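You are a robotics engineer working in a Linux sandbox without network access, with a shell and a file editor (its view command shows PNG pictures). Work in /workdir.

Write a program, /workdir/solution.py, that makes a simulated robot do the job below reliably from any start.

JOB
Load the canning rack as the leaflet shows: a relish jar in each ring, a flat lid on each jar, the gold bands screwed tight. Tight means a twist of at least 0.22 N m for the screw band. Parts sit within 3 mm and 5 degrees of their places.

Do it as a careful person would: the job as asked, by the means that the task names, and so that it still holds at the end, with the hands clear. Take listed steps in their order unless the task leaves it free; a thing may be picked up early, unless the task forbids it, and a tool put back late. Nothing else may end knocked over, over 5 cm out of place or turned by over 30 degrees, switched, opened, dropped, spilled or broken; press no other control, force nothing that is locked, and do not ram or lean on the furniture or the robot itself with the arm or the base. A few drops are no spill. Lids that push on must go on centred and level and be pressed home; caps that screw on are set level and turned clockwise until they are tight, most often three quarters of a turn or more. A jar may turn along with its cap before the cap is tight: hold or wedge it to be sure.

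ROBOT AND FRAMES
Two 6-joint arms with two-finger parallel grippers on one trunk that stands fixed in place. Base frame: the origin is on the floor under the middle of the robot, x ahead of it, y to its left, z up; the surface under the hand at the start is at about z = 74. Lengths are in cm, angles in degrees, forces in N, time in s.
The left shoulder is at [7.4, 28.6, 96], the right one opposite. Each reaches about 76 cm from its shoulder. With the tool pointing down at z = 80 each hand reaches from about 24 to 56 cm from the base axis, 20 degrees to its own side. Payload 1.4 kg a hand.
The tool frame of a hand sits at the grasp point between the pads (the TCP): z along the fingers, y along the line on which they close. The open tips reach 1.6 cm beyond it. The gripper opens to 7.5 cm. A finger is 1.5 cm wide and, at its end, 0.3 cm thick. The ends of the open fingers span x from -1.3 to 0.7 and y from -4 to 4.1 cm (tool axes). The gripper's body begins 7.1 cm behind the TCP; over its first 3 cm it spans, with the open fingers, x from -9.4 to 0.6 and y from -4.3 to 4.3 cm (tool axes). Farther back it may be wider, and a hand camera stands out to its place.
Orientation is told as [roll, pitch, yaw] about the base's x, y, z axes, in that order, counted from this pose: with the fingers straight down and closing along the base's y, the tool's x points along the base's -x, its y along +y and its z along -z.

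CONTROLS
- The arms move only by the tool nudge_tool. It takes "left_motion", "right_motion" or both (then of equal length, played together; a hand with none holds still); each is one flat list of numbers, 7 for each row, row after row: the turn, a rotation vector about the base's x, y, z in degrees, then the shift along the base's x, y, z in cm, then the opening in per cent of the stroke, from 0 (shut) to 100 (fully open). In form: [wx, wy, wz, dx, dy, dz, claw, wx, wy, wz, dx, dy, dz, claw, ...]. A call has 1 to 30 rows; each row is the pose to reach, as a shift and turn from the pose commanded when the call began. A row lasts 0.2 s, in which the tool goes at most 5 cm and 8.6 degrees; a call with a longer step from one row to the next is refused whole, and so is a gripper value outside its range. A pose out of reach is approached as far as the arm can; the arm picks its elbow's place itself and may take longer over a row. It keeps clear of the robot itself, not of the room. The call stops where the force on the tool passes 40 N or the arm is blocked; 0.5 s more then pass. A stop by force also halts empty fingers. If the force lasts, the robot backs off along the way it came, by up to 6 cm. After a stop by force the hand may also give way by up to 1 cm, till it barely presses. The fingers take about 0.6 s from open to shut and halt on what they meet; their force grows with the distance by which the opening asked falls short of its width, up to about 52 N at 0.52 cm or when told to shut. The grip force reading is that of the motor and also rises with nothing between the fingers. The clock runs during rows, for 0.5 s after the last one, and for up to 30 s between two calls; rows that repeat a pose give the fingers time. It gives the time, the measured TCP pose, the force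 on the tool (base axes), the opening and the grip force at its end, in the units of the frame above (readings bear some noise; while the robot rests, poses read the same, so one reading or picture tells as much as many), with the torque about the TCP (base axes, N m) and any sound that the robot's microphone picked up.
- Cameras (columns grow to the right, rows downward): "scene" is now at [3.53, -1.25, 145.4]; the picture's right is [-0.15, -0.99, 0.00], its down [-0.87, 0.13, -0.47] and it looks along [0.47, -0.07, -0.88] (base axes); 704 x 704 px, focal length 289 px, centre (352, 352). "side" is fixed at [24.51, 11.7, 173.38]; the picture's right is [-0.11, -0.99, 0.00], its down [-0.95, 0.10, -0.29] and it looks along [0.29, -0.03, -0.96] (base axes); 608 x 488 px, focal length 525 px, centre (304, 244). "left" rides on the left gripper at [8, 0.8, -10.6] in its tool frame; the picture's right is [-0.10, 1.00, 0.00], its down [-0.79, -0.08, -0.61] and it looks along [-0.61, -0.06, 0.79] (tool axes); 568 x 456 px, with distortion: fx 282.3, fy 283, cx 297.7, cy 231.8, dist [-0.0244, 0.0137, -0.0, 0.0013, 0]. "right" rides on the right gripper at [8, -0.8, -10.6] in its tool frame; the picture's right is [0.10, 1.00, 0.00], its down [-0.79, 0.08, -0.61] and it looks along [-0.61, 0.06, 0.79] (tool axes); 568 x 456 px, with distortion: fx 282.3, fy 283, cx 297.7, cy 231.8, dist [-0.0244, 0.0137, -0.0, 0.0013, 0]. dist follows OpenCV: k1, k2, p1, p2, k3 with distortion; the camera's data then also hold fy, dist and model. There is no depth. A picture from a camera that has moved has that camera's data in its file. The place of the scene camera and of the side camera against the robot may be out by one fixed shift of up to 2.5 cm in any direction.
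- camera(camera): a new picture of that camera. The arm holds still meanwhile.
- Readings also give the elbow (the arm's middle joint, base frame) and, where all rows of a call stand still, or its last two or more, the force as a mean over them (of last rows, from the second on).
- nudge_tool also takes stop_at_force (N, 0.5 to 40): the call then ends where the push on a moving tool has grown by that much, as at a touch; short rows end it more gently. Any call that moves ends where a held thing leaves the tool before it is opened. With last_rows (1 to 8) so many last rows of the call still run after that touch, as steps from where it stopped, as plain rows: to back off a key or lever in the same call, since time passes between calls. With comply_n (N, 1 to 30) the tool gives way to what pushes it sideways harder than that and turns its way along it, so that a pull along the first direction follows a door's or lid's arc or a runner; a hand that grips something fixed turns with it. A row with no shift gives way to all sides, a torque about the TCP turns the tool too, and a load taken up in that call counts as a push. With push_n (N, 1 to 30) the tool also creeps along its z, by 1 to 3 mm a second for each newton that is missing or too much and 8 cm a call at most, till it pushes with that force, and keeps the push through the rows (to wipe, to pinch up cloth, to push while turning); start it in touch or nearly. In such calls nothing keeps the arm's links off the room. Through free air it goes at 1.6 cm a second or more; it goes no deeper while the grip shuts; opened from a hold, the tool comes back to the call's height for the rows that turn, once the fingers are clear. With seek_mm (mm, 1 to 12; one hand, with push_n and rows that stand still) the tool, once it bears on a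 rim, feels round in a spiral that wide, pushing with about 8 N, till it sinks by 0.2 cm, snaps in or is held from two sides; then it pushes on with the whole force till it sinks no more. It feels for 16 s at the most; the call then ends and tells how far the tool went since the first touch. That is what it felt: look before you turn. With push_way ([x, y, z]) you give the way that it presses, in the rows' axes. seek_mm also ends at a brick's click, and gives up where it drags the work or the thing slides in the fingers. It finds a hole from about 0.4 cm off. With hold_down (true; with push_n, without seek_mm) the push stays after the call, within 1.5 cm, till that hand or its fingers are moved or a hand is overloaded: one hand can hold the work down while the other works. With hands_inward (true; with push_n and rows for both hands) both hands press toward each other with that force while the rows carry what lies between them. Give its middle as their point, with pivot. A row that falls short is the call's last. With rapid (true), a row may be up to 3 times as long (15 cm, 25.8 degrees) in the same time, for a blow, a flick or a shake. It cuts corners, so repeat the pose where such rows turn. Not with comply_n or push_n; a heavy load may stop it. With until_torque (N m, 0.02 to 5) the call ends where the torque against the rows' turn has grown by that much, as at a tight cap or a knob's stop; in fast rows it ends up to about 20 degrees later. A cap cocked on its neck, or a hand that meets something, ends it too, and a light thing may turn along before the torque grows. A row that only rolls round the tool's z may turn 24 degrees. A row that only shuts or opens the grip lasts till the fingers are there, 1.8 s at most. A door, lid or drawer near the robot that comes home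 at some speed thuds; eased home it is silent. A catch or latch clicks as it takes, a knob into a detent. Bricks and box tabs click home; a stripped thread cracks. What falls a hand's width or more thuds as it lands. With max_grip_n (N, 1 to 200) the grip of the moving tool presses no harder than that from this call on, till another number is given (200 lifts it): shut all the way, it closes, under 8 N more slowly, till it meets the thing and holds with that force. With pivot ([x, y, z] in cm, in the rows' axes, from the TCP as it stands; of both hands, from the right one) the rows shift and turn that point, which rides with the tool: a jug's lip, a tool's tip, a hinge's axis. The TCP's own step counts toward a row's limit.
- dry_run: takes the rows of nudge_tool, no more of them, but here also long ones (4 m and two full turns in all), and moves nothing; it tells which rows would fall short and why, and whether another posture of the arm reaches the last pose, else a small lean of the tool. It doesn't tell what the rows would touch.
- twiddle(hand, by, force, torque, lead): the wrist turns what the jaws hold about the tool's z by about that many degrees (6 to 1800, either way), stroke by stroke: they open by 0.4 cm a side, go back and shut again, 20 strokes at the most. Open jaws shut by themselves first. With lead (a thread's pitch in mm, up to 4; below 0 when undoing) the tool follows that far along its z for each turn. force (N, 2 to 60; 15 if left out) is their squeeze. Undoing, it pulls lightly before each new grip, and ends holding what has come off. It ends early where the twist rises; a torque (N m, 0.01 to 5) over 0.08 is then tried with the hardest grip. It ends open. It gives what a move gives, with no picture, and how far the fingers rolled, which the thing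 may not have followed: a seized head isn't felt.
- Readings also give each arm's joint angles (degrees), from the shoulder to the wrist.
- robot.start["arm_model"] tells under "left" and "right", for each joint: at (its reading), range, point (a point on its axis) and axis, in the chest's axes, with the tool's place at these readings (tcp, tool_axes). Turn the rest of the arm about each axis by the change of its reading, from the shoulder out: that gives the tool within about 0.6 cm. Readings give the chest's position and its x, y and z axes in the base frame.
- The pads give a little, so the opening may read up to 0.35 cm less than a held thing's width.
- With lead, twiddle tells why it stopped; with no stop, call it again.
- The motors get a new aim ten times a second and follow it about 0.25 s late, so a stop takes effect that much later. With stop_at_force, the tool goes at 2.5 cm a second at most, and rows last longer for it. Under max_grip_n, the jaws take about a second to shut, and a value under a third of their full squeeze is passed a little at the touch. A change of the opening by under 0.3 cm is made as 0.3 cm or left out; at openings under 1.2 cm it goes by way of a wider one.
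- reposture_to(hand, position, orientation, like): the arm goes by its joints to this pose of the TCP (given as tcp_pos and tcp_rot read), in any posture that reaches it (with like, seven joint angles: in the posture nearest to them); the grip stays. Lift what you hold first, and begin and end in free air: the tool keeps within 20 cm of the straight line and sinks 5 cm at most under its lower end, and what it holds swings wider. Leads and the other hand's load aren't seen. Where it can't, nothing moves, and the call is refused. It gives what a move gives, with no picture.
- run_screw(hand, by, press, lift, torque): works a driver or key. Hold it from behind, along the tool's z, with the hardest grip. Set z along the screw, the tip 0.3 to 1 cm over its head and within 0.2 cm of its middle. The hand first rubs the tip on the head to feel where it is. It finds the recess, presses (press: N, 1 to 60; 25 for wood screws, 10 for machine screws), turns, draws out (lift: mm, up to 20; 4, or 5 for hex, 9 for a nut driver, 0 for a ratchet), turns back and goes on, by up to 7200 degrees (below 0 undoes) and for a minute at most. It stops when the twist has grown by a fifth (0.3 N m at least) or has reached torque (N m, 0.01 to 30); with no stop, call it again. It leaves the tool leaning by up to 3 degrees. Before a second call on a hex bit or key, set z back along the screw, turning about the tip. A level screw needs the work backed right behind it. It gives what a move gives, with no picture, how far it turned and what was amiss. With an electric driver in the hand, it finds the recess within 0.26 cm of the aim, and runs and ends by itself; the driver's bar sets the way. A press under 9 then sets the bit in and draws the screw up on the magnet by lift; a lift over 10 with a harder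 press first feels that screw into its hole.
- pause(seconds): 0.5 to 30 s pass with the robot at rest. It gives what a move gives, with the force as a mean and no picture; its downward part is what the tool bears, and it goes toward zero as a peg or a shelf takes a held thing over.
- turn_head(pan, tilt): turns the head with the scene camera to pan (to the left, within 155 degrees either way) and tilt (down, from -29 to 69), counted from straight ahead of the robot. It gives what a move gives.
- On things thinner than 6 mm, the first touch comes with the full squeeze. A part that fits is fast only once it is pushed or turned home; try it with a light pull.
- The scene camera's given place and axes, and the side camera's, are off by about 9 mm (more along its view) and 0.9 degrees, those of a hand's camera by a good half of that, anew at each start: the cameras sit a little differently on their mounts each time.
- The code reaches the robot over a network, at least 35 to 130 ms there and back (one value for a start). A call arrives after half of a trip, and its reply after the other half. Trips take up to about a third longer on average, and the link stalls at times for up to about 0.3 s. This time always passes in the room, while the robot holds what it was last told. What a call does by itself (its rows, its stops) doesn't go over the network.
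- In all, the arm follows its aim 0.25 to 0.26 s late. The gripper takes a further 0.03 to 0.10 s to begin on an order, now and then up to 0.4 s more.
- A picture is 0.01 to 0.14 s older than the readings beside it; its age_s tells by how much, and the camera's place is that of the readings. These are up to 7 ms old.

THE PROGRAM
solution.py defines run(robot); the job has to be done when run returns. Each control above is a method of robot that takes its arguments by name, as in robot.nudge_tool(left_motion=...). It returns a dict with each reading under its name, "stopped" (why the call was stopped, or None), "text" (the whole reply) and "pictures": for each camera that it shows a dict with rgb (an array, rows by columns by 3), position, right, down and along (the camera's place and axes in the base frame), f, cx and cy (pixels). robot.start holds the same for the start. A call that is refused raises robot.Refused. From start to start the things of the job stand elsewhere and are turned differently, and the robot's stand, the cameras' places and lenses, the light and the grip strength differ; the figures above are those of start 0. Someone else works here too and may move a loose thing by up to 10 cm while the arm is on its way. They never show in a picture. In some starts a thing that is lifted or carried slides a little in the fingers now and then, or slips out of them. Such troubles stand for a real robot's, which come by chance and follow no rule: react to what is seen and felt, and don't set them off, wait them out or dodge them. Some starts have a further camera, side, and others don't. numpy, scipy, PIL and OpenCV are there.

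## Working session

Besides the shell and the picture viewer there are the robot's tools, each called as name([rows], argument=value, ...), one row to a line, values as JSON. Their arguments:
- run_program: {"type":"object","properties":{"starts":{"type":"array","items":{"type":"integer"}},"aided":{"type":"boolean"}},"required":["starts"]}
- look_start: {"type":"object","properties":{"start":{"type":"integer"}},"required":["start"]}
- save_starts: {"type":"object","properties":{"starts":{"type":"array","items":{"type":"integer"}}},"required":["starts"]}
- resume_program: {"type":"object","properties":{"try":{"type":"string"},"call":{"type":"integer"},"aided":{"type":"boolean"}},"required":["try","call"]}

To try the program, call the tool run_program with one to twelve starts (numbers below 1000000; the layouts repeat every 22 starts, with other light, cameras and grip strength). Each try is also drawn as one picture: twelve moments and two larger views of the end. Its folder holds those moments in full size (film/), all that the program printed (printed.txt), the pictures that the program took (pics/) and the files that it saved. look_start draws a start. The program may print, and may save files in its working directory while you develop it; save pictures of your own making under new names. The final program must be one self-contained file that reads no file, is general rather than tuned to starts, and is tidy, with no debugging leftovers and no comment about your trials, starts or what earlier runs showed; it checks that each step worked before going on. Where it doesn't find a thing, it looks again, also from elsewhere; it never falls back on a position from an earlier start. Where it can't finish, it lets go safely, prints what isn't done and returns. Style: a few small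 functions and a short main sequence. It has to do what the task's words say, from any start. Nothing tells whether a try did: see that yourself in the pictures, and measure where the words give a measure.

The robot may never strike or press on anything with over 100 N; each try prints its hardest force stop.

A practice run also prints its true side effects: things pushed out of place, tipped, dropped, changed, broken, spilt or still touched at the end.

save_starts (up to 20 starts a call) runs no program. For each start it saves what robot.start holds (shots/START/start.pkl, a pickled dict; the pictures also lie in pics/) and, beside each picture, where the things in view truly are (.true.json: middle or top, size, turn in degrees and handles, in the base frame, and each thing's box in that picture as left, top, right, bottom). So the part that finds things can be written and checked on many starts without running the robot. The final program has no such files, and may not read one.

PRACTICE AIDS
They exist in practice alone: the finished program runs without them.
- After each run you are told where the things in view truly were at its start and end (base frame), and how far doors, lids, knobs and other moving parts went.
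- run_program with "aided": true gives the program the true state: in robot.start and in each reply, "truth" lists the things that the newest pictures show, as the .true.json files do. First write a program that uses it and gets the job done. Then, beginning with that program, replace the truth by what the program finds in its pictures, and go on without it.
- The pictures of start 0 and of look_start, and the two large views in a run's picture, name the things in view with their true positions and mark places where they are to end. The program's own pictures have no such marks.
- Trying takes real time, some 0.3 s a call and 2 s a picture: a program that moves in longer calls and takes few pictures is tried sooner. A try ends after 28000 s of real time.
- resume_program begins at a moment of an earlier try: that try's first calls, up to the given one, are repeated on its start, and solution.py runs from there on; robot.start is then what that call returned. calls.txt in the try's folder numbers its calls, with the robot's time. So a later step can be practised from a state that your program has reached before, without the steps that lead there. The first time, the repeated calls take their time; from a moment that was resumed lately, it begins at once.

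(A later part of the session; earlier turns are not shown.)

```bash
cd /workdir && ls . src dev runs | head -120 && cat src/a_core.py src/b_vision.py
```

```text
.:
dev
out.txt
pics
runs
shots
solution.py
src
start0
view

dev:
cal.pkl
cal.py
cams1.pkl
carve.py
data.py
dbg.py
e1.py
e10.py
e11.py
e12.py
e2.py
e3.py
e4.py
e5.py
e6.py
e7.py
e8.py
e9.py
kin0.py
lay.py
lib0.py
mont.py
old_core.py
plan_view.py
show.py
sim.py
t1.py
t10.py
t11.py
t12.py
t2.py
t3.py
t4.py
t5.py
t6.py
t7.py
t8.py
t9.py
vis0.py

runs:
003_start3
004_start1
005_start1
006_start1
006_start12
006_start13
006_start9
007_start1
008_start1
009_start1
010_start1
011_start1
012_start1
013_start1
014_start1
015_start1
016_start0
016_start12
016_start20
016_start3
016_start4
016_start7

src:
a_core.py
b_vision.py
c_rack.py
d_arm.py
e_bench.py
f_plan.py
import collections
import copy
import functools
import itertools

import cv2
import numpy as np
from scipy.ndimage import distance_transform_edt, map_coordinates
from scipy.optimize import least_squares
from scipy.spatial import cKDTree
from scipy.spatial.transform import Rotation, Slerp

TABLE = 74.0
PLATE = TABLE + 0.8
DOT_PITCH = 1.4
RING = np.array([4.78, 4.78, 0])
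KINDS = ("jar", "lid", "band")
SIZE = {"rack": (11, 0), "jar": (2.95, 7.8), "lid": (2.55, 0.3), "band": (2.9, 1.4)}
CELLS = np.moveaxis(np.mgrid[0:110, -75:90, TABLE:TABLE + 1][..., 0], 0, -1)
STIFFNESS = np.array([80, 80, 80, 10, 10, 10])
LIMITS = np.array([165, 78, 76, 110])
UP = np.array([0.0, 0.0, 1.0])
DOWN = np.diag([-1.0, 1.0, -1.0])
SIDE = {"left": 1, "right": -1}
MOUNT = {"left": ([8.0, 0.79, -10.68], [-28.46, -31.38, 91.76]),
         "right": ([8.0, -0.79, -10.68], [-30.58, -27.72, 81.09])}
APEX = np.array([0.55, 3.9, 1.55])
ERROR_SCALE = np.array([1.5, 2.5, 2.5, 2.5, 2.5, 2.5, 3, 3, 3, 0.8, 0.8, 0.6, 0.6, 0.6, 0.6, 0.6, 0.6])


def rot(vector):
    return Rotation.from_rotvec(vector, degrees=True).as_matrix()


def rotvec(matrix):
    return Rotation.from_matrix(matrix).as_rotvec(degrees=True)


def spin(angle):
    return rot(np.multiply.outer(angle, UP))


def aim(heading, pitch):
    """Tool axes with the jaws closing level and the fingers leaning by pitch toward heading."""
    return spin(heading) @ rot([0, -pitch, 0]) @ DOWN


def heading_of(axes):
    return np.degrees(np.arctan2(-axes[0, 1], axes[1, 1]))


def wrap(angle, period=360):
    return (angle + period / 2) % period - period / 2


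def forward(side, joints, error=np.zeros(17)):
    """Tool poses for rows of joint angles; error holds joint offsets, sag, base lean and base shift."""
    a = np.atleast_2d(joints)
    lean = np.radians(np.cumsum(a[:, 1:4], axis=1) - [0, 13.76, 0])
    levers = np.cumsum((np.sin(lean) * [0.46, 0.44, 0.42])[:, ::-1], axis=1)[:, ::-1]
    a = a + error[:6] + np.pad((levers - [0.7, 0.5, 0.1]) * error[6:9], ((0, 0), (1, 2)))
    axes = rot([error[9], error[10], 0])
    point = np.array([6, 30 * side, 96]) + error[11:14]
    x, y, z = np.eye(3)
    links = ((z, 0, [2, 0, 0]), (y, 0, [0, 0, 26.4]), (y, 90, [24.5, 0, 6]), (y, 90, [0, 0, -7.4]),
             (x, 0, [0, 0, 0]), (z, 0, [-4.4, 0, -16.63]))
    for angle, (axis, zero, link) in zip(a.T, links):
        axes = axes @ rot(np.outer(angle - zero, axis))
        point = point + axes @ link
    return point, axes @ DOWN


def inverse(side, point, axes):
    """Joint angles for tool poses, and how far (cm) the arm is from being fully stretched."""
    wrist = point + axes @ [-4.4, 0, -16.63] - [6, 30 * side, 96]
    swing = np.degrees(np.arctan2(wrist[..., 1], wrist[..., 0]))
    lean, tip, roll = Rotation.from_matrix(spin(-swing) @ axes @ DOWN).as_euler("YXZ").T
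    x = np.hypot(wrist[..., 0], wrist[..., 1]) - 2 + 7.4 * np.sin(lean)
    z = wrist[..., 2] + 7.4 * np.cos(lean)
    bend = np.arccos(np.clip((x * x + z * z - 26.4 ** 2 - 25.224 ** 2) / (2 * 26.4 * 25.224), -1, 1))
    shoulder = np.degrees(np.arctan2(x, z) - np.arctan2(25.224 * np.sin(bend), 26.4 + 25.224 * np.cos(bend)))
    elbow = np.degrees(bend) + 13.76
    joints = [swing, shoulder, elbow, np.degrees(lean) + 180 - shoulder - elbow, np.degrees(tip), np.degrees(roll)]
    return np.stack(joints, axis=-1), 51.624 - np.hypot(x, z)


class View:
    """A picture and the pose of its camera."""

    def __init__(self, picture):
        self.rgb = picture["rgb"].astype(np.float32)
        self.point = np.array(picture["position"], float)
        self.axes = Rotation.from_matrix(np.array([picture[k] for k in ("right", "down", "along")]).T).as_matrix()
        self.lens = np.array([[picture["f"], 0, picture["cx"]], [0, picture.get("fy", picture["f"]), picture["cy"]],
                              [0, 0, 1.0]])
        self.dist = np.array(picture.get("dist", np.zeros(5)), float)

    def marks(self):
        return features(self.rgb)

    def project(self, points):
        local = (points - self.point) @ self.axes
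        xy = local[..., :2] / np.maximum(local[..., 2:], 1e-3)
        r2 = np.minimum((xy ** 2).sum(-1, keepdims=True), 4)
        k1, k2, _, p2, _ = self.dist
        xy = xy * (1 + k1 * r2 + k2 * r2 ** 2 + 2 * p2 * xy[..., :1]) + r2 * [p2, 0]
        return xy * np.diag(self.lens)[:2] + self.lens[:2, 2]

    def shows(self, points):
        pixels = self.project(points)
        return ((pixels > 0) & (pixels < self.rgb.shape[1::-1])).all(-1)

    def rays(self, pixels):
        xy = cv2.undistortPoints(np.reshape(pixels, (-1, 1, 2)).astype(float), self.lens, self.dist)[:, 0]
        return np.c_[xy, np.ones(len(xy))] @ self.axes.T

    def on_level(self, pixels, z):
        rays = self.rays(pixels)
        return self.point + rays * (z - self.point[2]) / np.minimum(rays[:, 2:], -1e-3)

    def sample(self, image, points):
        """Image values where the points appear; NaN outside the picture."""
        uv = np.clip(self.project(points), -9, 9999).astype(np.float32).reshape(-1, points.shape[-2], 2)
        values = cv2.remap(image, uv[..., 0], uv[..., 1], cv2.INTER_LINEAR, borderValue=(np.nan,) * 4)
        return values.reshape(points.shape[:-1] + image.shape[2:])


def circle(count):
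    angle = np.linspace(0, 2 * np.pi, count, endpoint=False)
    return np.c_[np.cos(angle), np.sin(angle), np.zeros(count)]


# ---------------------------------------------------------------- finding the parts

RELISH, GOLD, PALE, LIGHT, ANY = np.eye(5)
OUTLINES = {
    "jar": [("far", 2.3, 5.75, 1.2 * RELISH - 0.3 * LIGHT), ("sides", 2.35, (2.0, 5.4), RELISH),
            ("near", 2.35, 0.6, 0.4 * RELISH), ("sides", 2.93, (1.0, 5.0), 0.4 * ANY), ("near", 2.9, 0.1, 0.3 * ANY)],
    "lid": [("far", 2.53, 0.3, 0.6 * PALE + 0.4 * ANY), ("near", 2.53, 0.25, 0.6 * PALE + 0.4 * ANY),
            ("far", 2.08, 0.3, -0.4 * LIGHT), ("far", 2.0, 0.18, 0.4 * LIGHT)],
    "band": [("far", 2.85, 1.38, GOLD), ("near", 2.93, 0.05, GOLD), ("near", 1.98, 1.4, -GOLD),
             ("far", 1.98, 1.4, -0.4 * LIGHT)],
    "rack": [("far", 10.95, 0, PALE), ("near", 10.95, 0, PALE)]}


def features(rgb):
    """Per pixel, how much it looks like relish, gold and bare metal or paper, and its brightness."""
    red, green, blue = np.log(cv2.GaussianBlur(rgb, (0, 0), 0.7) + 8).transpose(2, 0, 1)
    bright = np.percentile(red, 90)
    lit = (red > bright - 0.7) & (red < 5.54)
    tint = green - 0.61 * red - 0.39 * blue
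    tint -= np.median(tint[lit])
    warmth = red - blue - min(np.percentile((red - blue)[lit], 3), 0.25)
    gold = np.clip(tint / 0.22, 0, 1) * np.clip((red - green - 0.12) / 0.12, 0, 1)
    relish = np.clip(abs(tint) / 0.15, 0, 1) * np.clip(1 - 2 * gold * (warmth > 1), 0, 1)
    shine = cv2.morphologyEx(blue, cv2.MORPH_CLOSE, np.ones((5, 5))) - bright
    pale = np.clip((0.36 - warmth) / 0.2, 0, 1) * np.clip((shine + 0.9) / 0.35, 0, 1)
    return np.dstack([relish, gold, pale, 1.5 * green]).astype(np.float32)


def across_outline(view, kind, centres, reach):
    """For each stretch of the outline of a kind stood at each centre: the features just inside and just outside."""
    step = np.linspace(-1, 1, 20)
    toward = view.point - centres
    for part, radius, height, weights in OUTLINES[kind]:
        angle = {"near": 1.35 * step, "far": np.pi + 1.6 * step, "sides": 1.4 * np.sign(step)}[part]
        angle = np.arctan2(toward[:, 1:2], toward[:, :1]) + angle
        outward = np.stack([np.cos(angle), np.sin(angle), 0 * angle], axis=-1)
        heights = np.interp(abs(step), [0, 1], np.broadcast_to(height, 2))
        points = centres[:, None] + outward * radius + UP * heights[:, None]
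        normal = np.cross(UP if part == "sides" else np.cross(UP, outward), points - view.point)
        normal *= np.sign((normal * outward).sum(-1, keepdims=True)) / np.linalg.norm(normal, axis=-1, keepdims=True)
        yield view.sample(view.marks, points - reach * normal), view.sample(view.marks, points + reach * normal), weights


def presence(view, kind, centres):
    """How fully the colour of a kind fills its outline and stops there."""
    total, most = 0, 0
    for inner, outer, weights in across_outline(view, kind, centres, 0.9 if kind == "rack" else 0.45):
        colour = abs(weights[:3])
        if colour.any():
            inner, outer = (inner, outer) if weights[:3].sum() > 0 else (outer, inner)
            total, most = total + np.nan_to_num((inner - [1, 1, 1.7, 0] * outer)[..., :3] @ colour).mean(1), most + colour.sum()
    return total / most


def contrast(view, kind, centres, reach):
    """How sharply the picture changes across the outline of a kind."""
    total = 0
    for inner, outer, weights in across_outline(view, kind, centres, reach):
        jump = np.tanh(np.nan_to_num(inner - outer))
        total = total + (jump @ weights[:4] + abs(jump[..., 3]) * weights[4]).mean(1)
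    return total / sum(abs(weights).sum() for *_, weights in OUTLINES[kind])


def grid(centre, radius, step):
    offsets = np.mgrid[-radius:radius + 1e-6:step, -radius:radius + 1e-6:step, 0:1].reshape(3, -1).T
    return centre + offsets[np.linalg.norm(offsets, axis=1) < radius + 1e-6]


def fit(view, kind, guess, radius, doubt=0.3):
    """The foot of a part near guess, whose height is in doubt by so much, and how clearly it shows."""
    centres = grid(guess, radius, 0.25)
    best = centres[np.argmax(contrast(view, kind, centres, 0.35))]
    ray = (best - view.point) / np.linalg.norm(best - view.point)
    across = np.cross(ray, UP) / np.linalg.norm(ray[:2])
    steps = np.mgrid[-2:3, -2:3, -2:3].reshape(3, -1).T @ [2.5 * ray, across, np.cross(ray, across)]
    for reach in (0.25, 0.16, 0.1, 0.1):
        centres = best + steps * reach / 3
        scores = contrast(view, kind, centres, reach) - 0.01 * ((centres[:, 2] - guess[2]) / doubt) ** 2
        weights = np.exp((scores - scores.max()) / 0.004)
        best = weights @ centres / weights.sum()
    return best, contrast(view, kind, best[None], 0.2)[0]


def spot(view, kind, centres, count, least=0.3):
    """Up to count places where a kind shows, clearest first; each takes its pixels out of the view's features."""
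    found, centres = [], centres[view.shows(centres)]
    while len(found) < count and len(centres):
        scores = np.concatenate([presence(view, kind, some) for some in np.array_split(centres, len(centres) // 4000 + 1)])
        if scores.max() < least:
            break
        found.append(centres[np.argmax(scores)])
        radius, height = SIZE[kind]
        outline = view.project(found[-1] + np.vstack([circle(16) * radius + UP * z for z in (0, min(height, 6))]))
        cv2.fillConvexPoly(view.marks, cv2.convexHull(outline.astype(np.int32)), (0, 0, 0, 0))
        centres = centres[(scores > least / 2) & (np.linalg.norm(centres - found[-1], axis=1) > 5)]
    return found


def leaflet_cells(view, centre):
    """Which cells of the table a standing sheet of paper covers or hides; the rack at centre tells what white is."""
    red, _, blue = np.log(cv2.GaussianBlur(view.rgb, (0, 0), 1) + 8).transpose(2, 0, 1)
    white = np.percentile(view.sample(red - blue, grid(centre, 9, 0.5)), 30)
    paper = (view.sample(red - blue, CELLS) < white + 0.23) & (view.sample(red, CELLS) > np.percentile(red, 90) - 0.8)
    paper = cv2.morphologyEx(paper.astype(np.uint8), cv2.MORPH_OPEN, np.ones((3, 3)))
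    paper[np.linalg.norm(CELLS - centre, axis=-1) < 13] = 0
    standing = np.zeros_like(paper)
    for contour in cv2.findContours(paper, cv2.RETR_EXTERNAL, cv2.CHAIN_APPROX_NONE)[0]:
        if cv2.contourArea(contour) > 300 and CELLS[contour[:, 0, 1], 0, 0].max() > 85:
            cv2.fillConvexPoly(standing, cv2.convexHull(contour), 1)
    return standing > 0
```

```bash
cd /workdir && cat src/c_rack.py src/d_arm.py
```

```text
# ---------------------------------------------------------------- the rack and the fingers as landmarks

def largest_blob(mask):
    _, labels, stats, _ = cv2.connectedComponentsWithStats(mask.astype(np.uint8))
    return np.nonzero(labels == 1 + np.argmax(stats[1:, 4]))


def finger_apexes(red):
    """Pixels of the two open fingertips, dark against a bright background."""
    red = cv2.GaussianBlur(red, (0, 0), 0.7)
    apexes = []
    for left, lean in ((170, 0.35), (320, -0.45)):
        area = red[150:300, left:left + 120]
        level = 0.65 * np.percentile(area[-30:], 20) + 0.35 * np.median(area[:50])
        v, u = largest_blob(cv2.morphologyEx((area < level).astype(np.uint8), cv2.MORPH_OPEN, np.ones((3, 3))))
        top = np.argmin(v - lean * u)
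        u, v = u[top] + left, v[top] + 150
        zoom = cv2.resize(red[v - 8:v + 9, u - 8:u + 9], None, fx=8, fy=8, interpolation=cv2.INTER_CUBIC)
        b, a = largest_blob(zoom < np.percentile(zoom, [8, 60]).mean())
        end = b - lean * a < (b - lean * a).min() + 16
        apexes.append([u - 8.5 + (a[end].mean() + 0.5) / 8, v - 8.5 + (b[end].mean() + 0.5) / 8])
    return np.array(apexes)


def dark_dots(view):
    grey = cv2.GaussianBlur(view.rgb.mean(2), (0, 0), 0.6)
    paper = cv2.morphologyEx(grey, cv2.MORPH_CLOSE, cv2.getStructuringElement(cv2.MORPH_ELLIPSE, (17, 17)))
    _, _, stats, centres = cv2.connectedComponentsWithStats((grey < 0.55 * paper).astype(np.uint8))
    width, height, area = stats[:, 2:].T
    round_ = (area > 0.45 * width * height) & (np.maximum(width, height) < 2.8 * np.minimum(width, height))
    return centres[(area >= 4) & (area < 260) & round_]


def index_dots(flat):
    """Whole lattice indices of the plate's dots, grown outward from a regular patch."""
    gaps, near = cKDTree(flat).query(flat, 5)
    pitch = np.median(gaps[:, 1:3])
    steps = (flat[near[:, 1:]] - flat[:, None]) @ [1, 1j]
    regular = abs(abs(steps) / pitch - 1) < 0.15
    turn = np.angle((steps[regular] ** 4).sum()) / 4
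    seeds = flat[regular.all(1)]
    if not len(seeds) or not 0.7 < pitch / DOT_PITCH < 1.4:
        return None
    seed = seeds[np.argmin(np.linalg.norm(seeds - seeds.mean(0), axis=1))]
    index = (flat - seed) @ spin(np.degrees(turn))[:2, :2] / pitch
    for radius, slack in ((2.3, 0.25), (3.5, 0.25), (5, 0.2), (7, 0.2), (10, 0.15), (20, 0.13), (20, 0.13)):
        whole = np.round(index)
        keep = (np.linalg.norm(index - whole, axis=1) < slack) & (np.linalg.norm(whole, axis=1) < radius)
        warp = cv2.findHomography(flat[keep], whole[keep])[0] if keep.sum() > 5 else None
        if warp is None:
            return None
        index = cv2.perspectiveTransform(flat[None], warp)[0]
    return whole, keep, seed, np.degrees(turn)


def fit_camera(view, points, pixels):
    point, axes = view.point, view.axes

    def misses(change):
        view.point, view.axes = point + change[:3], rot(change[3:]) @ axes
        return (view.project(points) - pixels).ravel()

    return np.median(abs(misses(least_squares(misses, np.zeros(6), loss="soft_l1", f_scale=0.5).x)))


def sight_rack(view, centre, yaw):
    """The camera's pose in the frame of the rack, from the dots and the rim of its plate, or None."""
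    pixels = dark_dots(view)
    flat = view.on_level(pixels, PLATE)[:, :2]
    near = np.linalg.norm(flat - centre[:2], axis=1) < 16
    lattice = index_dots(flat[near]) if near.sum() > 25 else None
    if lattice is None or lattice[1].sum() < 25:
        return None
    whole, keep, seed, turn = lattice
    frame = spin(yaw + wrap(turn - yaw, 90))
    dots = np.c_[whole[keep] * DOT_PITCH, np.zeros(keep.sum())] @ spin(turn).T @ frame
    local = copy.copy(view)
    local.point, local.axes = (view.point - [*seed, PLATE]) @ frame, frame.T @ view.axes
    fit_camera(local, dots, pixels[near][keep])
    red, blue = view.rgb[..., 0], view.rgb[..., 2]
    warmth = np.where(red > 60, (red - blue) / (red + blue + 20), np.nan)
    middles = (np.mgrid[-7:8, -7:8, 0:1].reshape(3, -1).T + np.round(dots.mean(0) / DOT_PITCH)) * DOT_PITCH
    inner, outer = (local.sample(warmth, middles[:, None] + circle(90) * radius) for radius in (10.5, 11.3))
    stray = (np.linalg.norm(dots - middles[:, None], axis=2) > 11).sum(1)
    middle = middles[np.argmax(np.nansum(np.clip(outer - inner, -0.2, 0.2), axis=1) - 0.2 * stray)]
    local.point = local.point - middle
    inside = np.linalg.norm(dots - middle, axis=1) < 10
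    if inside.sum() < 20 or fit_camera(local, (dots - middle)[inside], pixels[near][keep][inside]) > 0.6:
        return None
    return local.point, local.axes


# ---------------------------------------------------------------- the arms

class Trouble(Exception):
    """A step did not go as planned."""


class Arm:
    """One arm, addressed in true poses: its readings are corrected by a model fitted to its camera's views."""

    def __init__(self, robot, name):
        self.robot, self.name, self.side = robot, name, SIDE[name]
        self.shoulder = np.array([6.0, 30 * self.side, 96])
        self.error, self.mount = np.zeros(17), np.array(MOUNT[name][0])
        self.claw, self.load, self.sightings = 100, None, []
        self.take(robot.start)
        self.sent, self.goal, self.trim = self.read, self.pose, np.zeros(6)

    def take(self, reply):
        axes = Rotation.from_euler("xyz", reply[self.name + "_tcp_rot"], degrees=True).as_matrix() @ DOWN
        self.read = np.array(reply[self.name + "_tcp_pos"]), axes
        self.width = reply[self.name + "_grip_width"]
        self.twist = reply[self.name + "_moment"][2]
        self.reply = reply

    @property
    def pose(self):
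        return self.to_true(*self.read)

    def bearing(self, point):
        return np.degrees(np.arctan2(point[..., 1] - self.shoulder[1], point[..., 0] - self.shoulder[0]))

    def to_true(self, point, axes):
        joints, _ = inverse(self.side, point, axes)
        (plain,), (plain_axes,) = forward(self.side, joints)
        (true,), (true_axes,) = forward(self.side, joints, self.error)
        return true + point - plain, true_axes @ plain_axes.T @ axes

    def to_read(self, point, axes):
        read, read_axes = point, axes
        for _ in range(4):
            true, true_axes = self.to_true(read, read_axes)
            read, read_axes = read + point - true, axes @ true_axes.T @ read_axes
        return read, read_axes

    def pressing(self, point, axes, force):
        """The pose to command so that the soft joints hold the tool at this pose and press it down with force."""
        joints, _ = inverse(self.side, point, axes)
        points, turned = forward(self.side, joints + np.vstack([np.zeros(6), np.eye(6) * 0.01]))
        torques = force * (points[0, 2] - points[1:, 2]) / 100 / np.radians(0.01)
        (bent,), (bent_axes,) = forward(self.side, joints + np.degrees(torques / STIFFNESS))
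        return point + bent - points[0], bent_axes @ turned[0].T @ axes

    def look(self):
        view = View(self.robot.camera(camera=self.name)["pictures"][self.name])
        axes = view.axes @ rot(MOUNT[self.name][1]).T
        view.read = view.point - axes @ MOUNT[self.name][0], axes
        return self.locate(view)

    def locate(self, view):
        view.tool = point, axes = self.to_true(*view.read)
        view.point = point + axes @ self.mount
        view.axes = axes @ rot(self.error[14:]) @ rot(MOUNT[self.name][1])
        return view

    def find_mount(self, views):
        """Places the camera on the hand from where the open fingertips appear."""
        view = self.locate(views[0])
        rays = view.rays(finger_apexes(np.max([v.rgb[..., 0] for v in views], axis=0))) @ view.tool[1]
        rays /= np.linalg.norm(rays[:, ::2], axis=1, keepdims=True)
        self.mount = APEX * [1, 0, 1] - rays.mean(0) * 2 * APEX[1] / (rays[1, 1] - rays[0, 1])

    def send(self, poses, **options):
        """Plays read poses as rows."""
        for first in range(0, len(poses), 30):
            point, axes = self.sent
            rows = [[*rotvec(a @ axes.T), *(p - point), self.claw] for p, a in poses[first:first + 30]]
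            self.take(self.robot.nudge_tool(**{self.name + "_motion": np.ravel(rows).tolist()}, **options))
            self.sent = poses[first + len(rows) - 1]
            if self.reply["stopped"] or "out of reach" in self.reply["text"]:
                self.sent, self.goal, self.trim = self.read, self.pose, np.zeros(6)
                raise Trouble(f"the {self.name} arm stopped: {self.reply['stopped'] or 'out of reach'}")

    def follow(self, path, speed=10, rest=1, press=0):
        """An eased move through true poses at about speed cm/s."""
        self.goal = path[-1]
        path = [self.to_read(*pose) for pose in path]
        path = [self.sent] + [self.pressing(p + self.trim[:3], rot(self.trim[3:]) @ a, press) for p, a in path]
        points, turns = np.array([p for p, _ in path]), Rotation.from_matrix([a for _, a in path])
        times = np.maximum(np.linalg.norm(np.diff(points, axis=0), axis=1) / speed, (turns[1:] * turns[:-1].inv()).magnitude() / 0.68)
        times = np.r_[0, np.cumsum(times + 1e-4)]
        steps = np.minimum(np.arange(1, 400) / 3, 1)
        count = np.searchsorted([np.minimum(steps[:n], steps[:n][::-1]).sum() for n in range(400)], times[-1] / 0.2)
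        shares = np.cumsum(np.minimum(steps[:count], steps[:count][::-1]))
        moments = np.r_[shares / shares[-1], [1] * rest] * times[-1]
        rows = np.array([np.interp(moments, times, column) for column in points.T]).T
        self.send(list(zip(rows, Slerp(times, turns)(moments).as_matrix())))

    def move(self, point, axes=None, **options):
        self.follow([(point, self.goal[1] if axes is None else axes)], **options)

    def rise(self, height, **options):
        self.move(self.goal[0] + UP * height, **options)

    def jaws(self, claw, force=200):
        self.claw = claw
        self.send([self.sent] * (2 if claw else 5), max_grip_n=force)

    def settle(self, within=0.06):
        """Takes out what friction and load leave between the goal and the readings."""
        target, target_axes = self.to_read(*self.goal)
        for _ in range(4):
            miss = np.r_[target - self.read[0], rotvec(target_axes @ self.read[1].T)]
            if np.linalg.norm(miss[:3]) < within and np.linalg.norm(miss[3:]) < 10 * within:
                break
            if np.linalg.norm(self.trim[:3] + miss[:3]) > 2.2:
                raise Trouble(f"something holds the {self.name} hand back")
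            self.trim += 0.8 * miss
            self.send([(self.sent[0] + 0.8 * miss[:3], rot(0.8 * miss[3:]) @ self.sent[1])] * 2)

    def reaches(self, points, axes):
        """How many cm of stretch the arm has to spare at these poses; below zero where it cannot take them."""
        joints, _ = inverse(self.side, points, axes)
        plain, plain_axes = forward(self.side, joints)
        true, true_axes = forward(self.side, joints, self.error)
        joints, slack = inverse(self.side, points + plain - true, plain_axes @ true_axes.transpose(0, 2, 1) @ axes)
        return np.minimum(slack - 0.3, (LIMITS - abs(joints[:, 2:])).min(1) / 4)


def calibrate(arms, centre):
    """Fits the errors of the arms to their sightings of the rack; returns its centre, its turn and each misfit."""
    def misfits(values):
        rows = []
        for arm, error in zip(arms, values[3:].reshape(-1, 17) * ERROR_SCALE):
            reads, read_axes, places, frames = map(np.array, zip(*arm.sightings))
            points, axes = forward(arm.side, inverse(arm.side, reads, read_axes)[0], error)
            racks = axes @ rot(error[14:]) @ rot(MOUNT[arm.name][1]) @ frames.transpose(0, 2, 1)
            middles = points + axes @ arm.mount - np.einsum("nij,nj->ni", racks, places)
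            turns = rotvec(spin(-values[2]) @ racks)
            rows.append(np.c_[(middles - [*values[:2], PLATE]) / 0.08, turns / 0.2])
        return np.vstack(rows)

    _, axes, _, frame = arms[0].sightings[0]
    start = np.r_[centre[:2], heading_of(axes @ rot(MOUNT[arms[0].name][1]) @ frame.T), np.zeros(17 * len(arms))]
    values = least_squares(lambda v: np.r_[misfits(v).ravel(), v[3:]], start, loss="soft_l1", f_scale=2).x
    for arm, error in zip(arms, values[3:].reshape(-1, 17) * ERROR_SCALE):
        arm.error = error
        arm.goal = arm.to_true(*arm.sent)
    return np.array([*values[:2], PLATE]), values[2], np.linalg.norm(misfits(values), axis=1)
```

```bash
cd /workdir && cat src/e_bench.py src/f_plan.py
```

```text
# ---------------------------------------------------------------- what stands where

def chain(corners, gap):
    """Points at most gap apart along a polyline."""
    corners = np.array(corners, float)
    return np.vstack([np.linspace(a, b, int(np.linalg.norm(b - a) / gap) + 1, endpoint=False)
                      for a, b in zip(corners, corners[1:])] + [corners[-1:]])


@functools.lru_cache
def hand_balls(claw):
    """Balls (x, y, z, radius) in the tool's frame that outline the hand."""
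    x, z = chain([(0.7, -6.6), (0.65, 1.5), (-0.4, 1.5), (-1.5, 0), (-3, -2), (-4.3, -3.3), (-8.6, -5), (-8.6, -6.6)], 1).T
    inner = np.full_like(x, claw * 0.0375)
    fingers = [np.c_[x, side * y, z, 0 * x] for side in (1, -1) for y in (inner, inner + np.interp(z, [-6, 1.5], [2, 0.3]))]
    body = chain([(x, y, -7.8, 0.7) for x, y in ((-0.1, 3.6), (-8.7, 3.6), (-8.7, -3.6), (-0.1, -3.6), (-0.1, 3.6))], 1.5)
    wrist = chain([(-4.4, 0, -10.5, 3), (-4.4, 0, -16.6, 4), (-4.4, 0, -24, 4)], 3)
    return np.vstack([*fingers, body, wrist, chain([(-1.5, 0, -12.2, 0.9), (7, 0, -11.8, 0.9)], 1.5), [(8.8, 0, -11.7, 1.9)]])


class Bench:
    """The rack, what its rings hold, the loose parts and the room that the hands may use."""

    def __init__(self):
        self.centre, self.yaw = None, 0.0
        self.held = [0, 0, 0, 0]
        self.loose = {kind: [] for kind in KINDS}
        self.board, self.seen, self.room = [], [], None

    def ring(self, index):
        return self.centre + spin(self.yaw + 90 * index) @ RING

    def map_room(self, leaflet):
        """Walls are not seen, so the hands stay near the parts and the robot, and off the leaflet."""
        hull = np.zeros(leaflet.shape, np.uint8)
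        corners = np.vstack([self.seen, [(x, y, 0) for x in (0, 32) for y in (42, -42)]])
        cv2.fillConvexPoly(hull, cv2.convexHull(np.round(corners - CELLS[0, 0])[:, 1::-1].astype(np.int32)), 1)
        self.room = np.minimum(8 - distance_transform_edt(hull == 0) + distance_transform_edt(hull),
                               distance_transform_edt(~leaflet))

    def posts(self, skip=None):
        """Upright cylinders (x, y, radius, top) around all that stands about, but for the part at skip."""
        parts = [(*foot[:2], SIZE[kind][0], foot[2] + SIZE[kind][1]) for kind in KINDS for foot in self.loose[kind]]
        parts += [(*self.ring(i)[:2], 2.95, PLATE + (7.8, 8, 8.3)[n - 1]) for i, n in enumerate(self.held) if n]
        parts = [part for part in parts if skip is None or np.hypot(*(skip[:2] - part[:2])) > 2]
        handles = [self.centre + spin(self.yaw) @ (x, y, 0) for x in (10.9, -10.9) for y in (-1.8, -0.6, 0.6, 1.8)]
        return np.array(parts + [(*self.centre[:2], 11, PLATE + 0.2), (-986, 0, 1000, 89.5)]
                        + [(*self.ring(i)[:2], 3.5, PLATE + 2.9) for i in range(4)]
                        + [(*point[:2], 0.7, PLATE + 4.5) for point in handles]
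                        + [(*point[:2], 5, TABLE + 1.3) for point in self.board])

    def gaps(self, points, axes, balls, skip=None):
        """For each pose and ball: its distance beside and above each post, and its distance to the room's bounds."""
        centres = points[:, None] + balls[:, :3] @ np.swapaxes(axes, -1, -2)
        x, y, radius, top = self.posts(skip).T
        beside = np.hypot(centres[..., :1] - x, centres[..., 1:2] - y) - radius
        room = map_coordinates(self.room, np.moveaxis(centres - CELLS[0, 0], -1, 0)[:2], order=1)
        return beside, centres[..., 2:] - top, np.minimum(room, np.where(balls[:, 3], centres[..., 2] - TABLE, 9))

    def clearance(self, points, axes, claw, skip=None):
        """How far the hand stays from everything at each pose."""
        balls = hand_balls(claw)
        beside, above, room = self.gaps(points, axes, balls, skip)
        gap = np.where((beside > 0) & (above > 0), np.hypot(beside, above), np.maximum(beside, above)).min(-1)
        return (np.minimum(gap, room) - balls[:, 3]).min(1)

    def nearest_free(self, arm, point, axes):
        """The place nearest to point, on its level, that the hand can take with these axes."""
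        points = grid(point, 36, 1.5)
        points = points[arm.reaches(points, np.broadcast_to(axes, (len(points), 3, 3))) > 1.5]
        for place in points[np.argsort(np.linalg.norm(points - point, axis=1))]:
            if self.clearance(place[None], axes, 100)[0] > 1.2:
                return place
        raise Trouble("no room for the hand")


def travel(arm, bench, point, axes, **options):
    """Takes the hand to a pose: up, across no higher than needed to clear everything, and down."""
    start, start_axes = arm.goal
    headings = [arm.bearing(p) + wrap(heading_of(a @ DOWN) - arm.bearing(p)) for p, a in (arm.goal, (point, axes))]
    shares = np.linspace(0, 1, int(max(np.linalg.norm(point - start) / 1.5, abs(headings[1] - headings[0]) / 8)) + 2)
    leans = Rotation.from_matrix([spin(-headings[0]) @ start_axes, spin(-headings[1]) @ axes])
    turns = spin(np.interp(shares, [0, 1], headings)) @ Slerp([0, 1], leans)(shares).as_matrix()
    points = start + np.outer(shares, point - start)
    balls = hand_balls(arm.claw or 80)
    if arm.load:
        kind, foot, upright = arm.load
        balls = np.vstack([balls, np.c_[foot + circle(12) * SIZE[kind][0] @ upright.T, np.zeros(12)]])
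    beside, above, _ = bench.gaps(points, turns, balls)
    lifts = np.where(beside < balls[:, 3:] + 1.5, balls[:, 3:] + 1.3 - above, 0).max((1, 2))
    apart = np.maximum(abs(np.subtract.outer(*[np.arange(len(shares))] * 2)) - 1, 0)
    points[:, 2] = np.maximum(points[:, 2], np.where(lifts > 0, points[:, 2] + lifts - 1.5 * apart, 0).max(1))
    arm.trim = np.zeros(6)
    arm.follow([*zip(points, turns), (point, axes)], **{"speed": 10 if arm.load else 18, **options})


# ---------------------------------------------------------------- choosing grips

Grip = collections.namedtuple("Grip", "pad height claw force width")
Plan = collections.namedtuple("Plan", "cost arm grip pitch heading")
BODY = Grip((-0.2, 0, 0.7), 4.7, 100, 200, 5.82)
NECK = Grip((-0.2, 0, 1.3), 7.0, 96, 200, 5.05)
LID = Grip((0.25, 0, 1.25), 0.15, 84, 16, 5.05)
BAND = Grip((0.2, 0, 1.1), 0.8, 94, 36, 5.7)
HOLD = Grip((-0.3, 0, 1.3), 4.3, 94, 28, 5.82)
TURN = Grip((-0.2, 0, 1.3), 1.0, 92, 200, 5.7)
GRIPS = {"jar": (BODY, NECK), "lid": (LID,), "band": (BAND,)}
SEAT = {"jar": 0, "lid": 7.65, "band": 6.7}
PITCHES = np.array([8, 15, 20, 25, 30, 35, 40, 45, 49, 53, 58, 63, 68, 72, 75])
SWINGS = np.arange(-100, 101, 10)


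def hand_at(foot, grip, axes):
    return foot + UP * grip.height - axes @ grip.pad


def efforts(arm, bench, foot, grip, headings, pitch):
    """For each heading, how awkward it is to hold a part there; infinite where the hand cannot."""
    axes = aim(headings, pitch)
    points = hand_at(foot, grip, axes)
    spare = np.minimum(arm.reaches(points, axes), arm.reaches(points + UP * 3, axes))
    gap = np.zeros(len(points))
    if spare.max() > 0:
        gap[spare > 0] = bench.clearance(points[spare > 0], axes[spare > 0], grip.claw, foot)
    cost = 0.012 * abs(wrap(headings - arm.bearing(foot))) + 0.05 * abs(pitch - 20)
    return np.where(gap > 0.3, cost + 5 * np.maximum(1.5 - gap, 0) + 0.7 * np.maximum(2.5 - spare, 0), np.inf)


def ways_to_hold(arms, bench, foot, grips):
    """The easiest heading for each arm, grip and pitch that can hold a part at foot."""
    plans = {}
    for arm, grip, pitch in itertools.product(arms, grips, PITCHES):
        costs = efforts(arm, bench, foot, grip, arm.bearing(foot) + SWINGS, pitch) + 4 * (grip is NECK)
        if np.isfinite(costs.min()):
            plans[arm, grip, pitch] = Plan(costs.min(), arm, grip, pitch, arm.bearing(foot) + SWINGS[np.argmin(costs)])
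    return plans


def stroke(arm, bench, foot, pitch):
    """The headings, clockwise, of the longest stroke by which this arm can turn a band at foot."""
    headings = arm.bearing(foot) + np.arange(90, -91, -5)
    costs = efforts(arm, bench, foot, BAND, headings, pitch)
    runs = [[heading for heading, _ in run] for good, run in
            itertools.groupby(zip(headings, costs), lambda pair: np.isfinite(pair[1])) if good]
    return max(runs, key=len, default=[])


def ways_to_seat(arms, bench, kind, ring):
    foot = bench.ring(ring) + UP * SEAT[kind]
    plans = {key: plan for key, plan in ways_to_hold(arms, bench, foot, GRIPS[kind][:1]).items() if plan.pitch <= 45}
    if kind != "band":
        return plans
    strokes = {key: stroke(plan.arm, bench, foot, plan.pitch) for key, plan in plans.items()}
    return {key: plans[key]._replace(cost=plans[key].cost + 30 / len(headings), heading=headings[0])
            for key, headings in strokes.items() if len(headings) > 6}


def cheapest(plans):
    return min(plans, key=lambda plan: plan.cost, default=Plan(np.inf, *[None] * 4))


def next_move(arms, bench, kind):
    """A loose part, how to pick it up and the ring it goes to, hardest ring first; no ring if it must come nearer."""
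    picks = [ways_to_hold(arms, bench, foot, GRIPS[kind]) for foot in bench.loose[kind]]
    seats = {ring: ways_to_seat(arms, bench, kind, ring) for ring in range(4) if bench.held[ring] == KINDS.index(kind)}
    for ring in sorted(seats, key=lambda ring: -cheapest(seats[ring].values()).cost):
        ways = [(plan.cost + seats[ring][key].cost, index, plan)
                for index, plans in enumerate(picks) for key, plan in plans.items() if key in seats[ring]]
        if ways:
            return *min(ways, key=lambda way: way[0])[1:], ring
    index = min(range(len(picks)), key=lambda index: cheapest(picks[index].values()).cost)
    if not picks[index]:
        raise Trouble(f"no hand can get at a {kind}")
    return index, cheapest(picks[index].values()), None


def free_spot(bench, kind, pick):
    """A clear place on the table, within easy reach, where the hand can set down what it holds, and its heading."""
    spots = CELLS[::3, ::3][bench.room[::3, ::3] > 8.5]
    x, y, radius, _ = bench.posts().T
    spots = spots[(np.hypot(spots[:, :1] - x, spots[:, 1:2] - y) - radius).min(1) > SIZE[kind][0] + 1.5]
    ways = []
    for spot in spots:
        costs = efforts(pick.arm, bench, spot, pick.grip, pick.arm.bearing(spot) + SWINGS[5:-5], pick.pitch)
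        away = abs(np.linalg.norm((spot - pick.arm.shoulder)[:2]) - 52) + 0.3 * np.linalg.norm(spot - pick.arm.goal[0])
        ways.append((costs.min() + 0.3 * away, spot, pick.arm.bearing(spot) + SWINGS[5:-5][np.argmin(costs)]))
    cost, spot, heading = min(ways, key=lambda way: way[0], default=(np.inf, None, None))
    if np.isinf(cost):
        raise Trouble(f"no free place for the {kind}")
    return spot, heading
```

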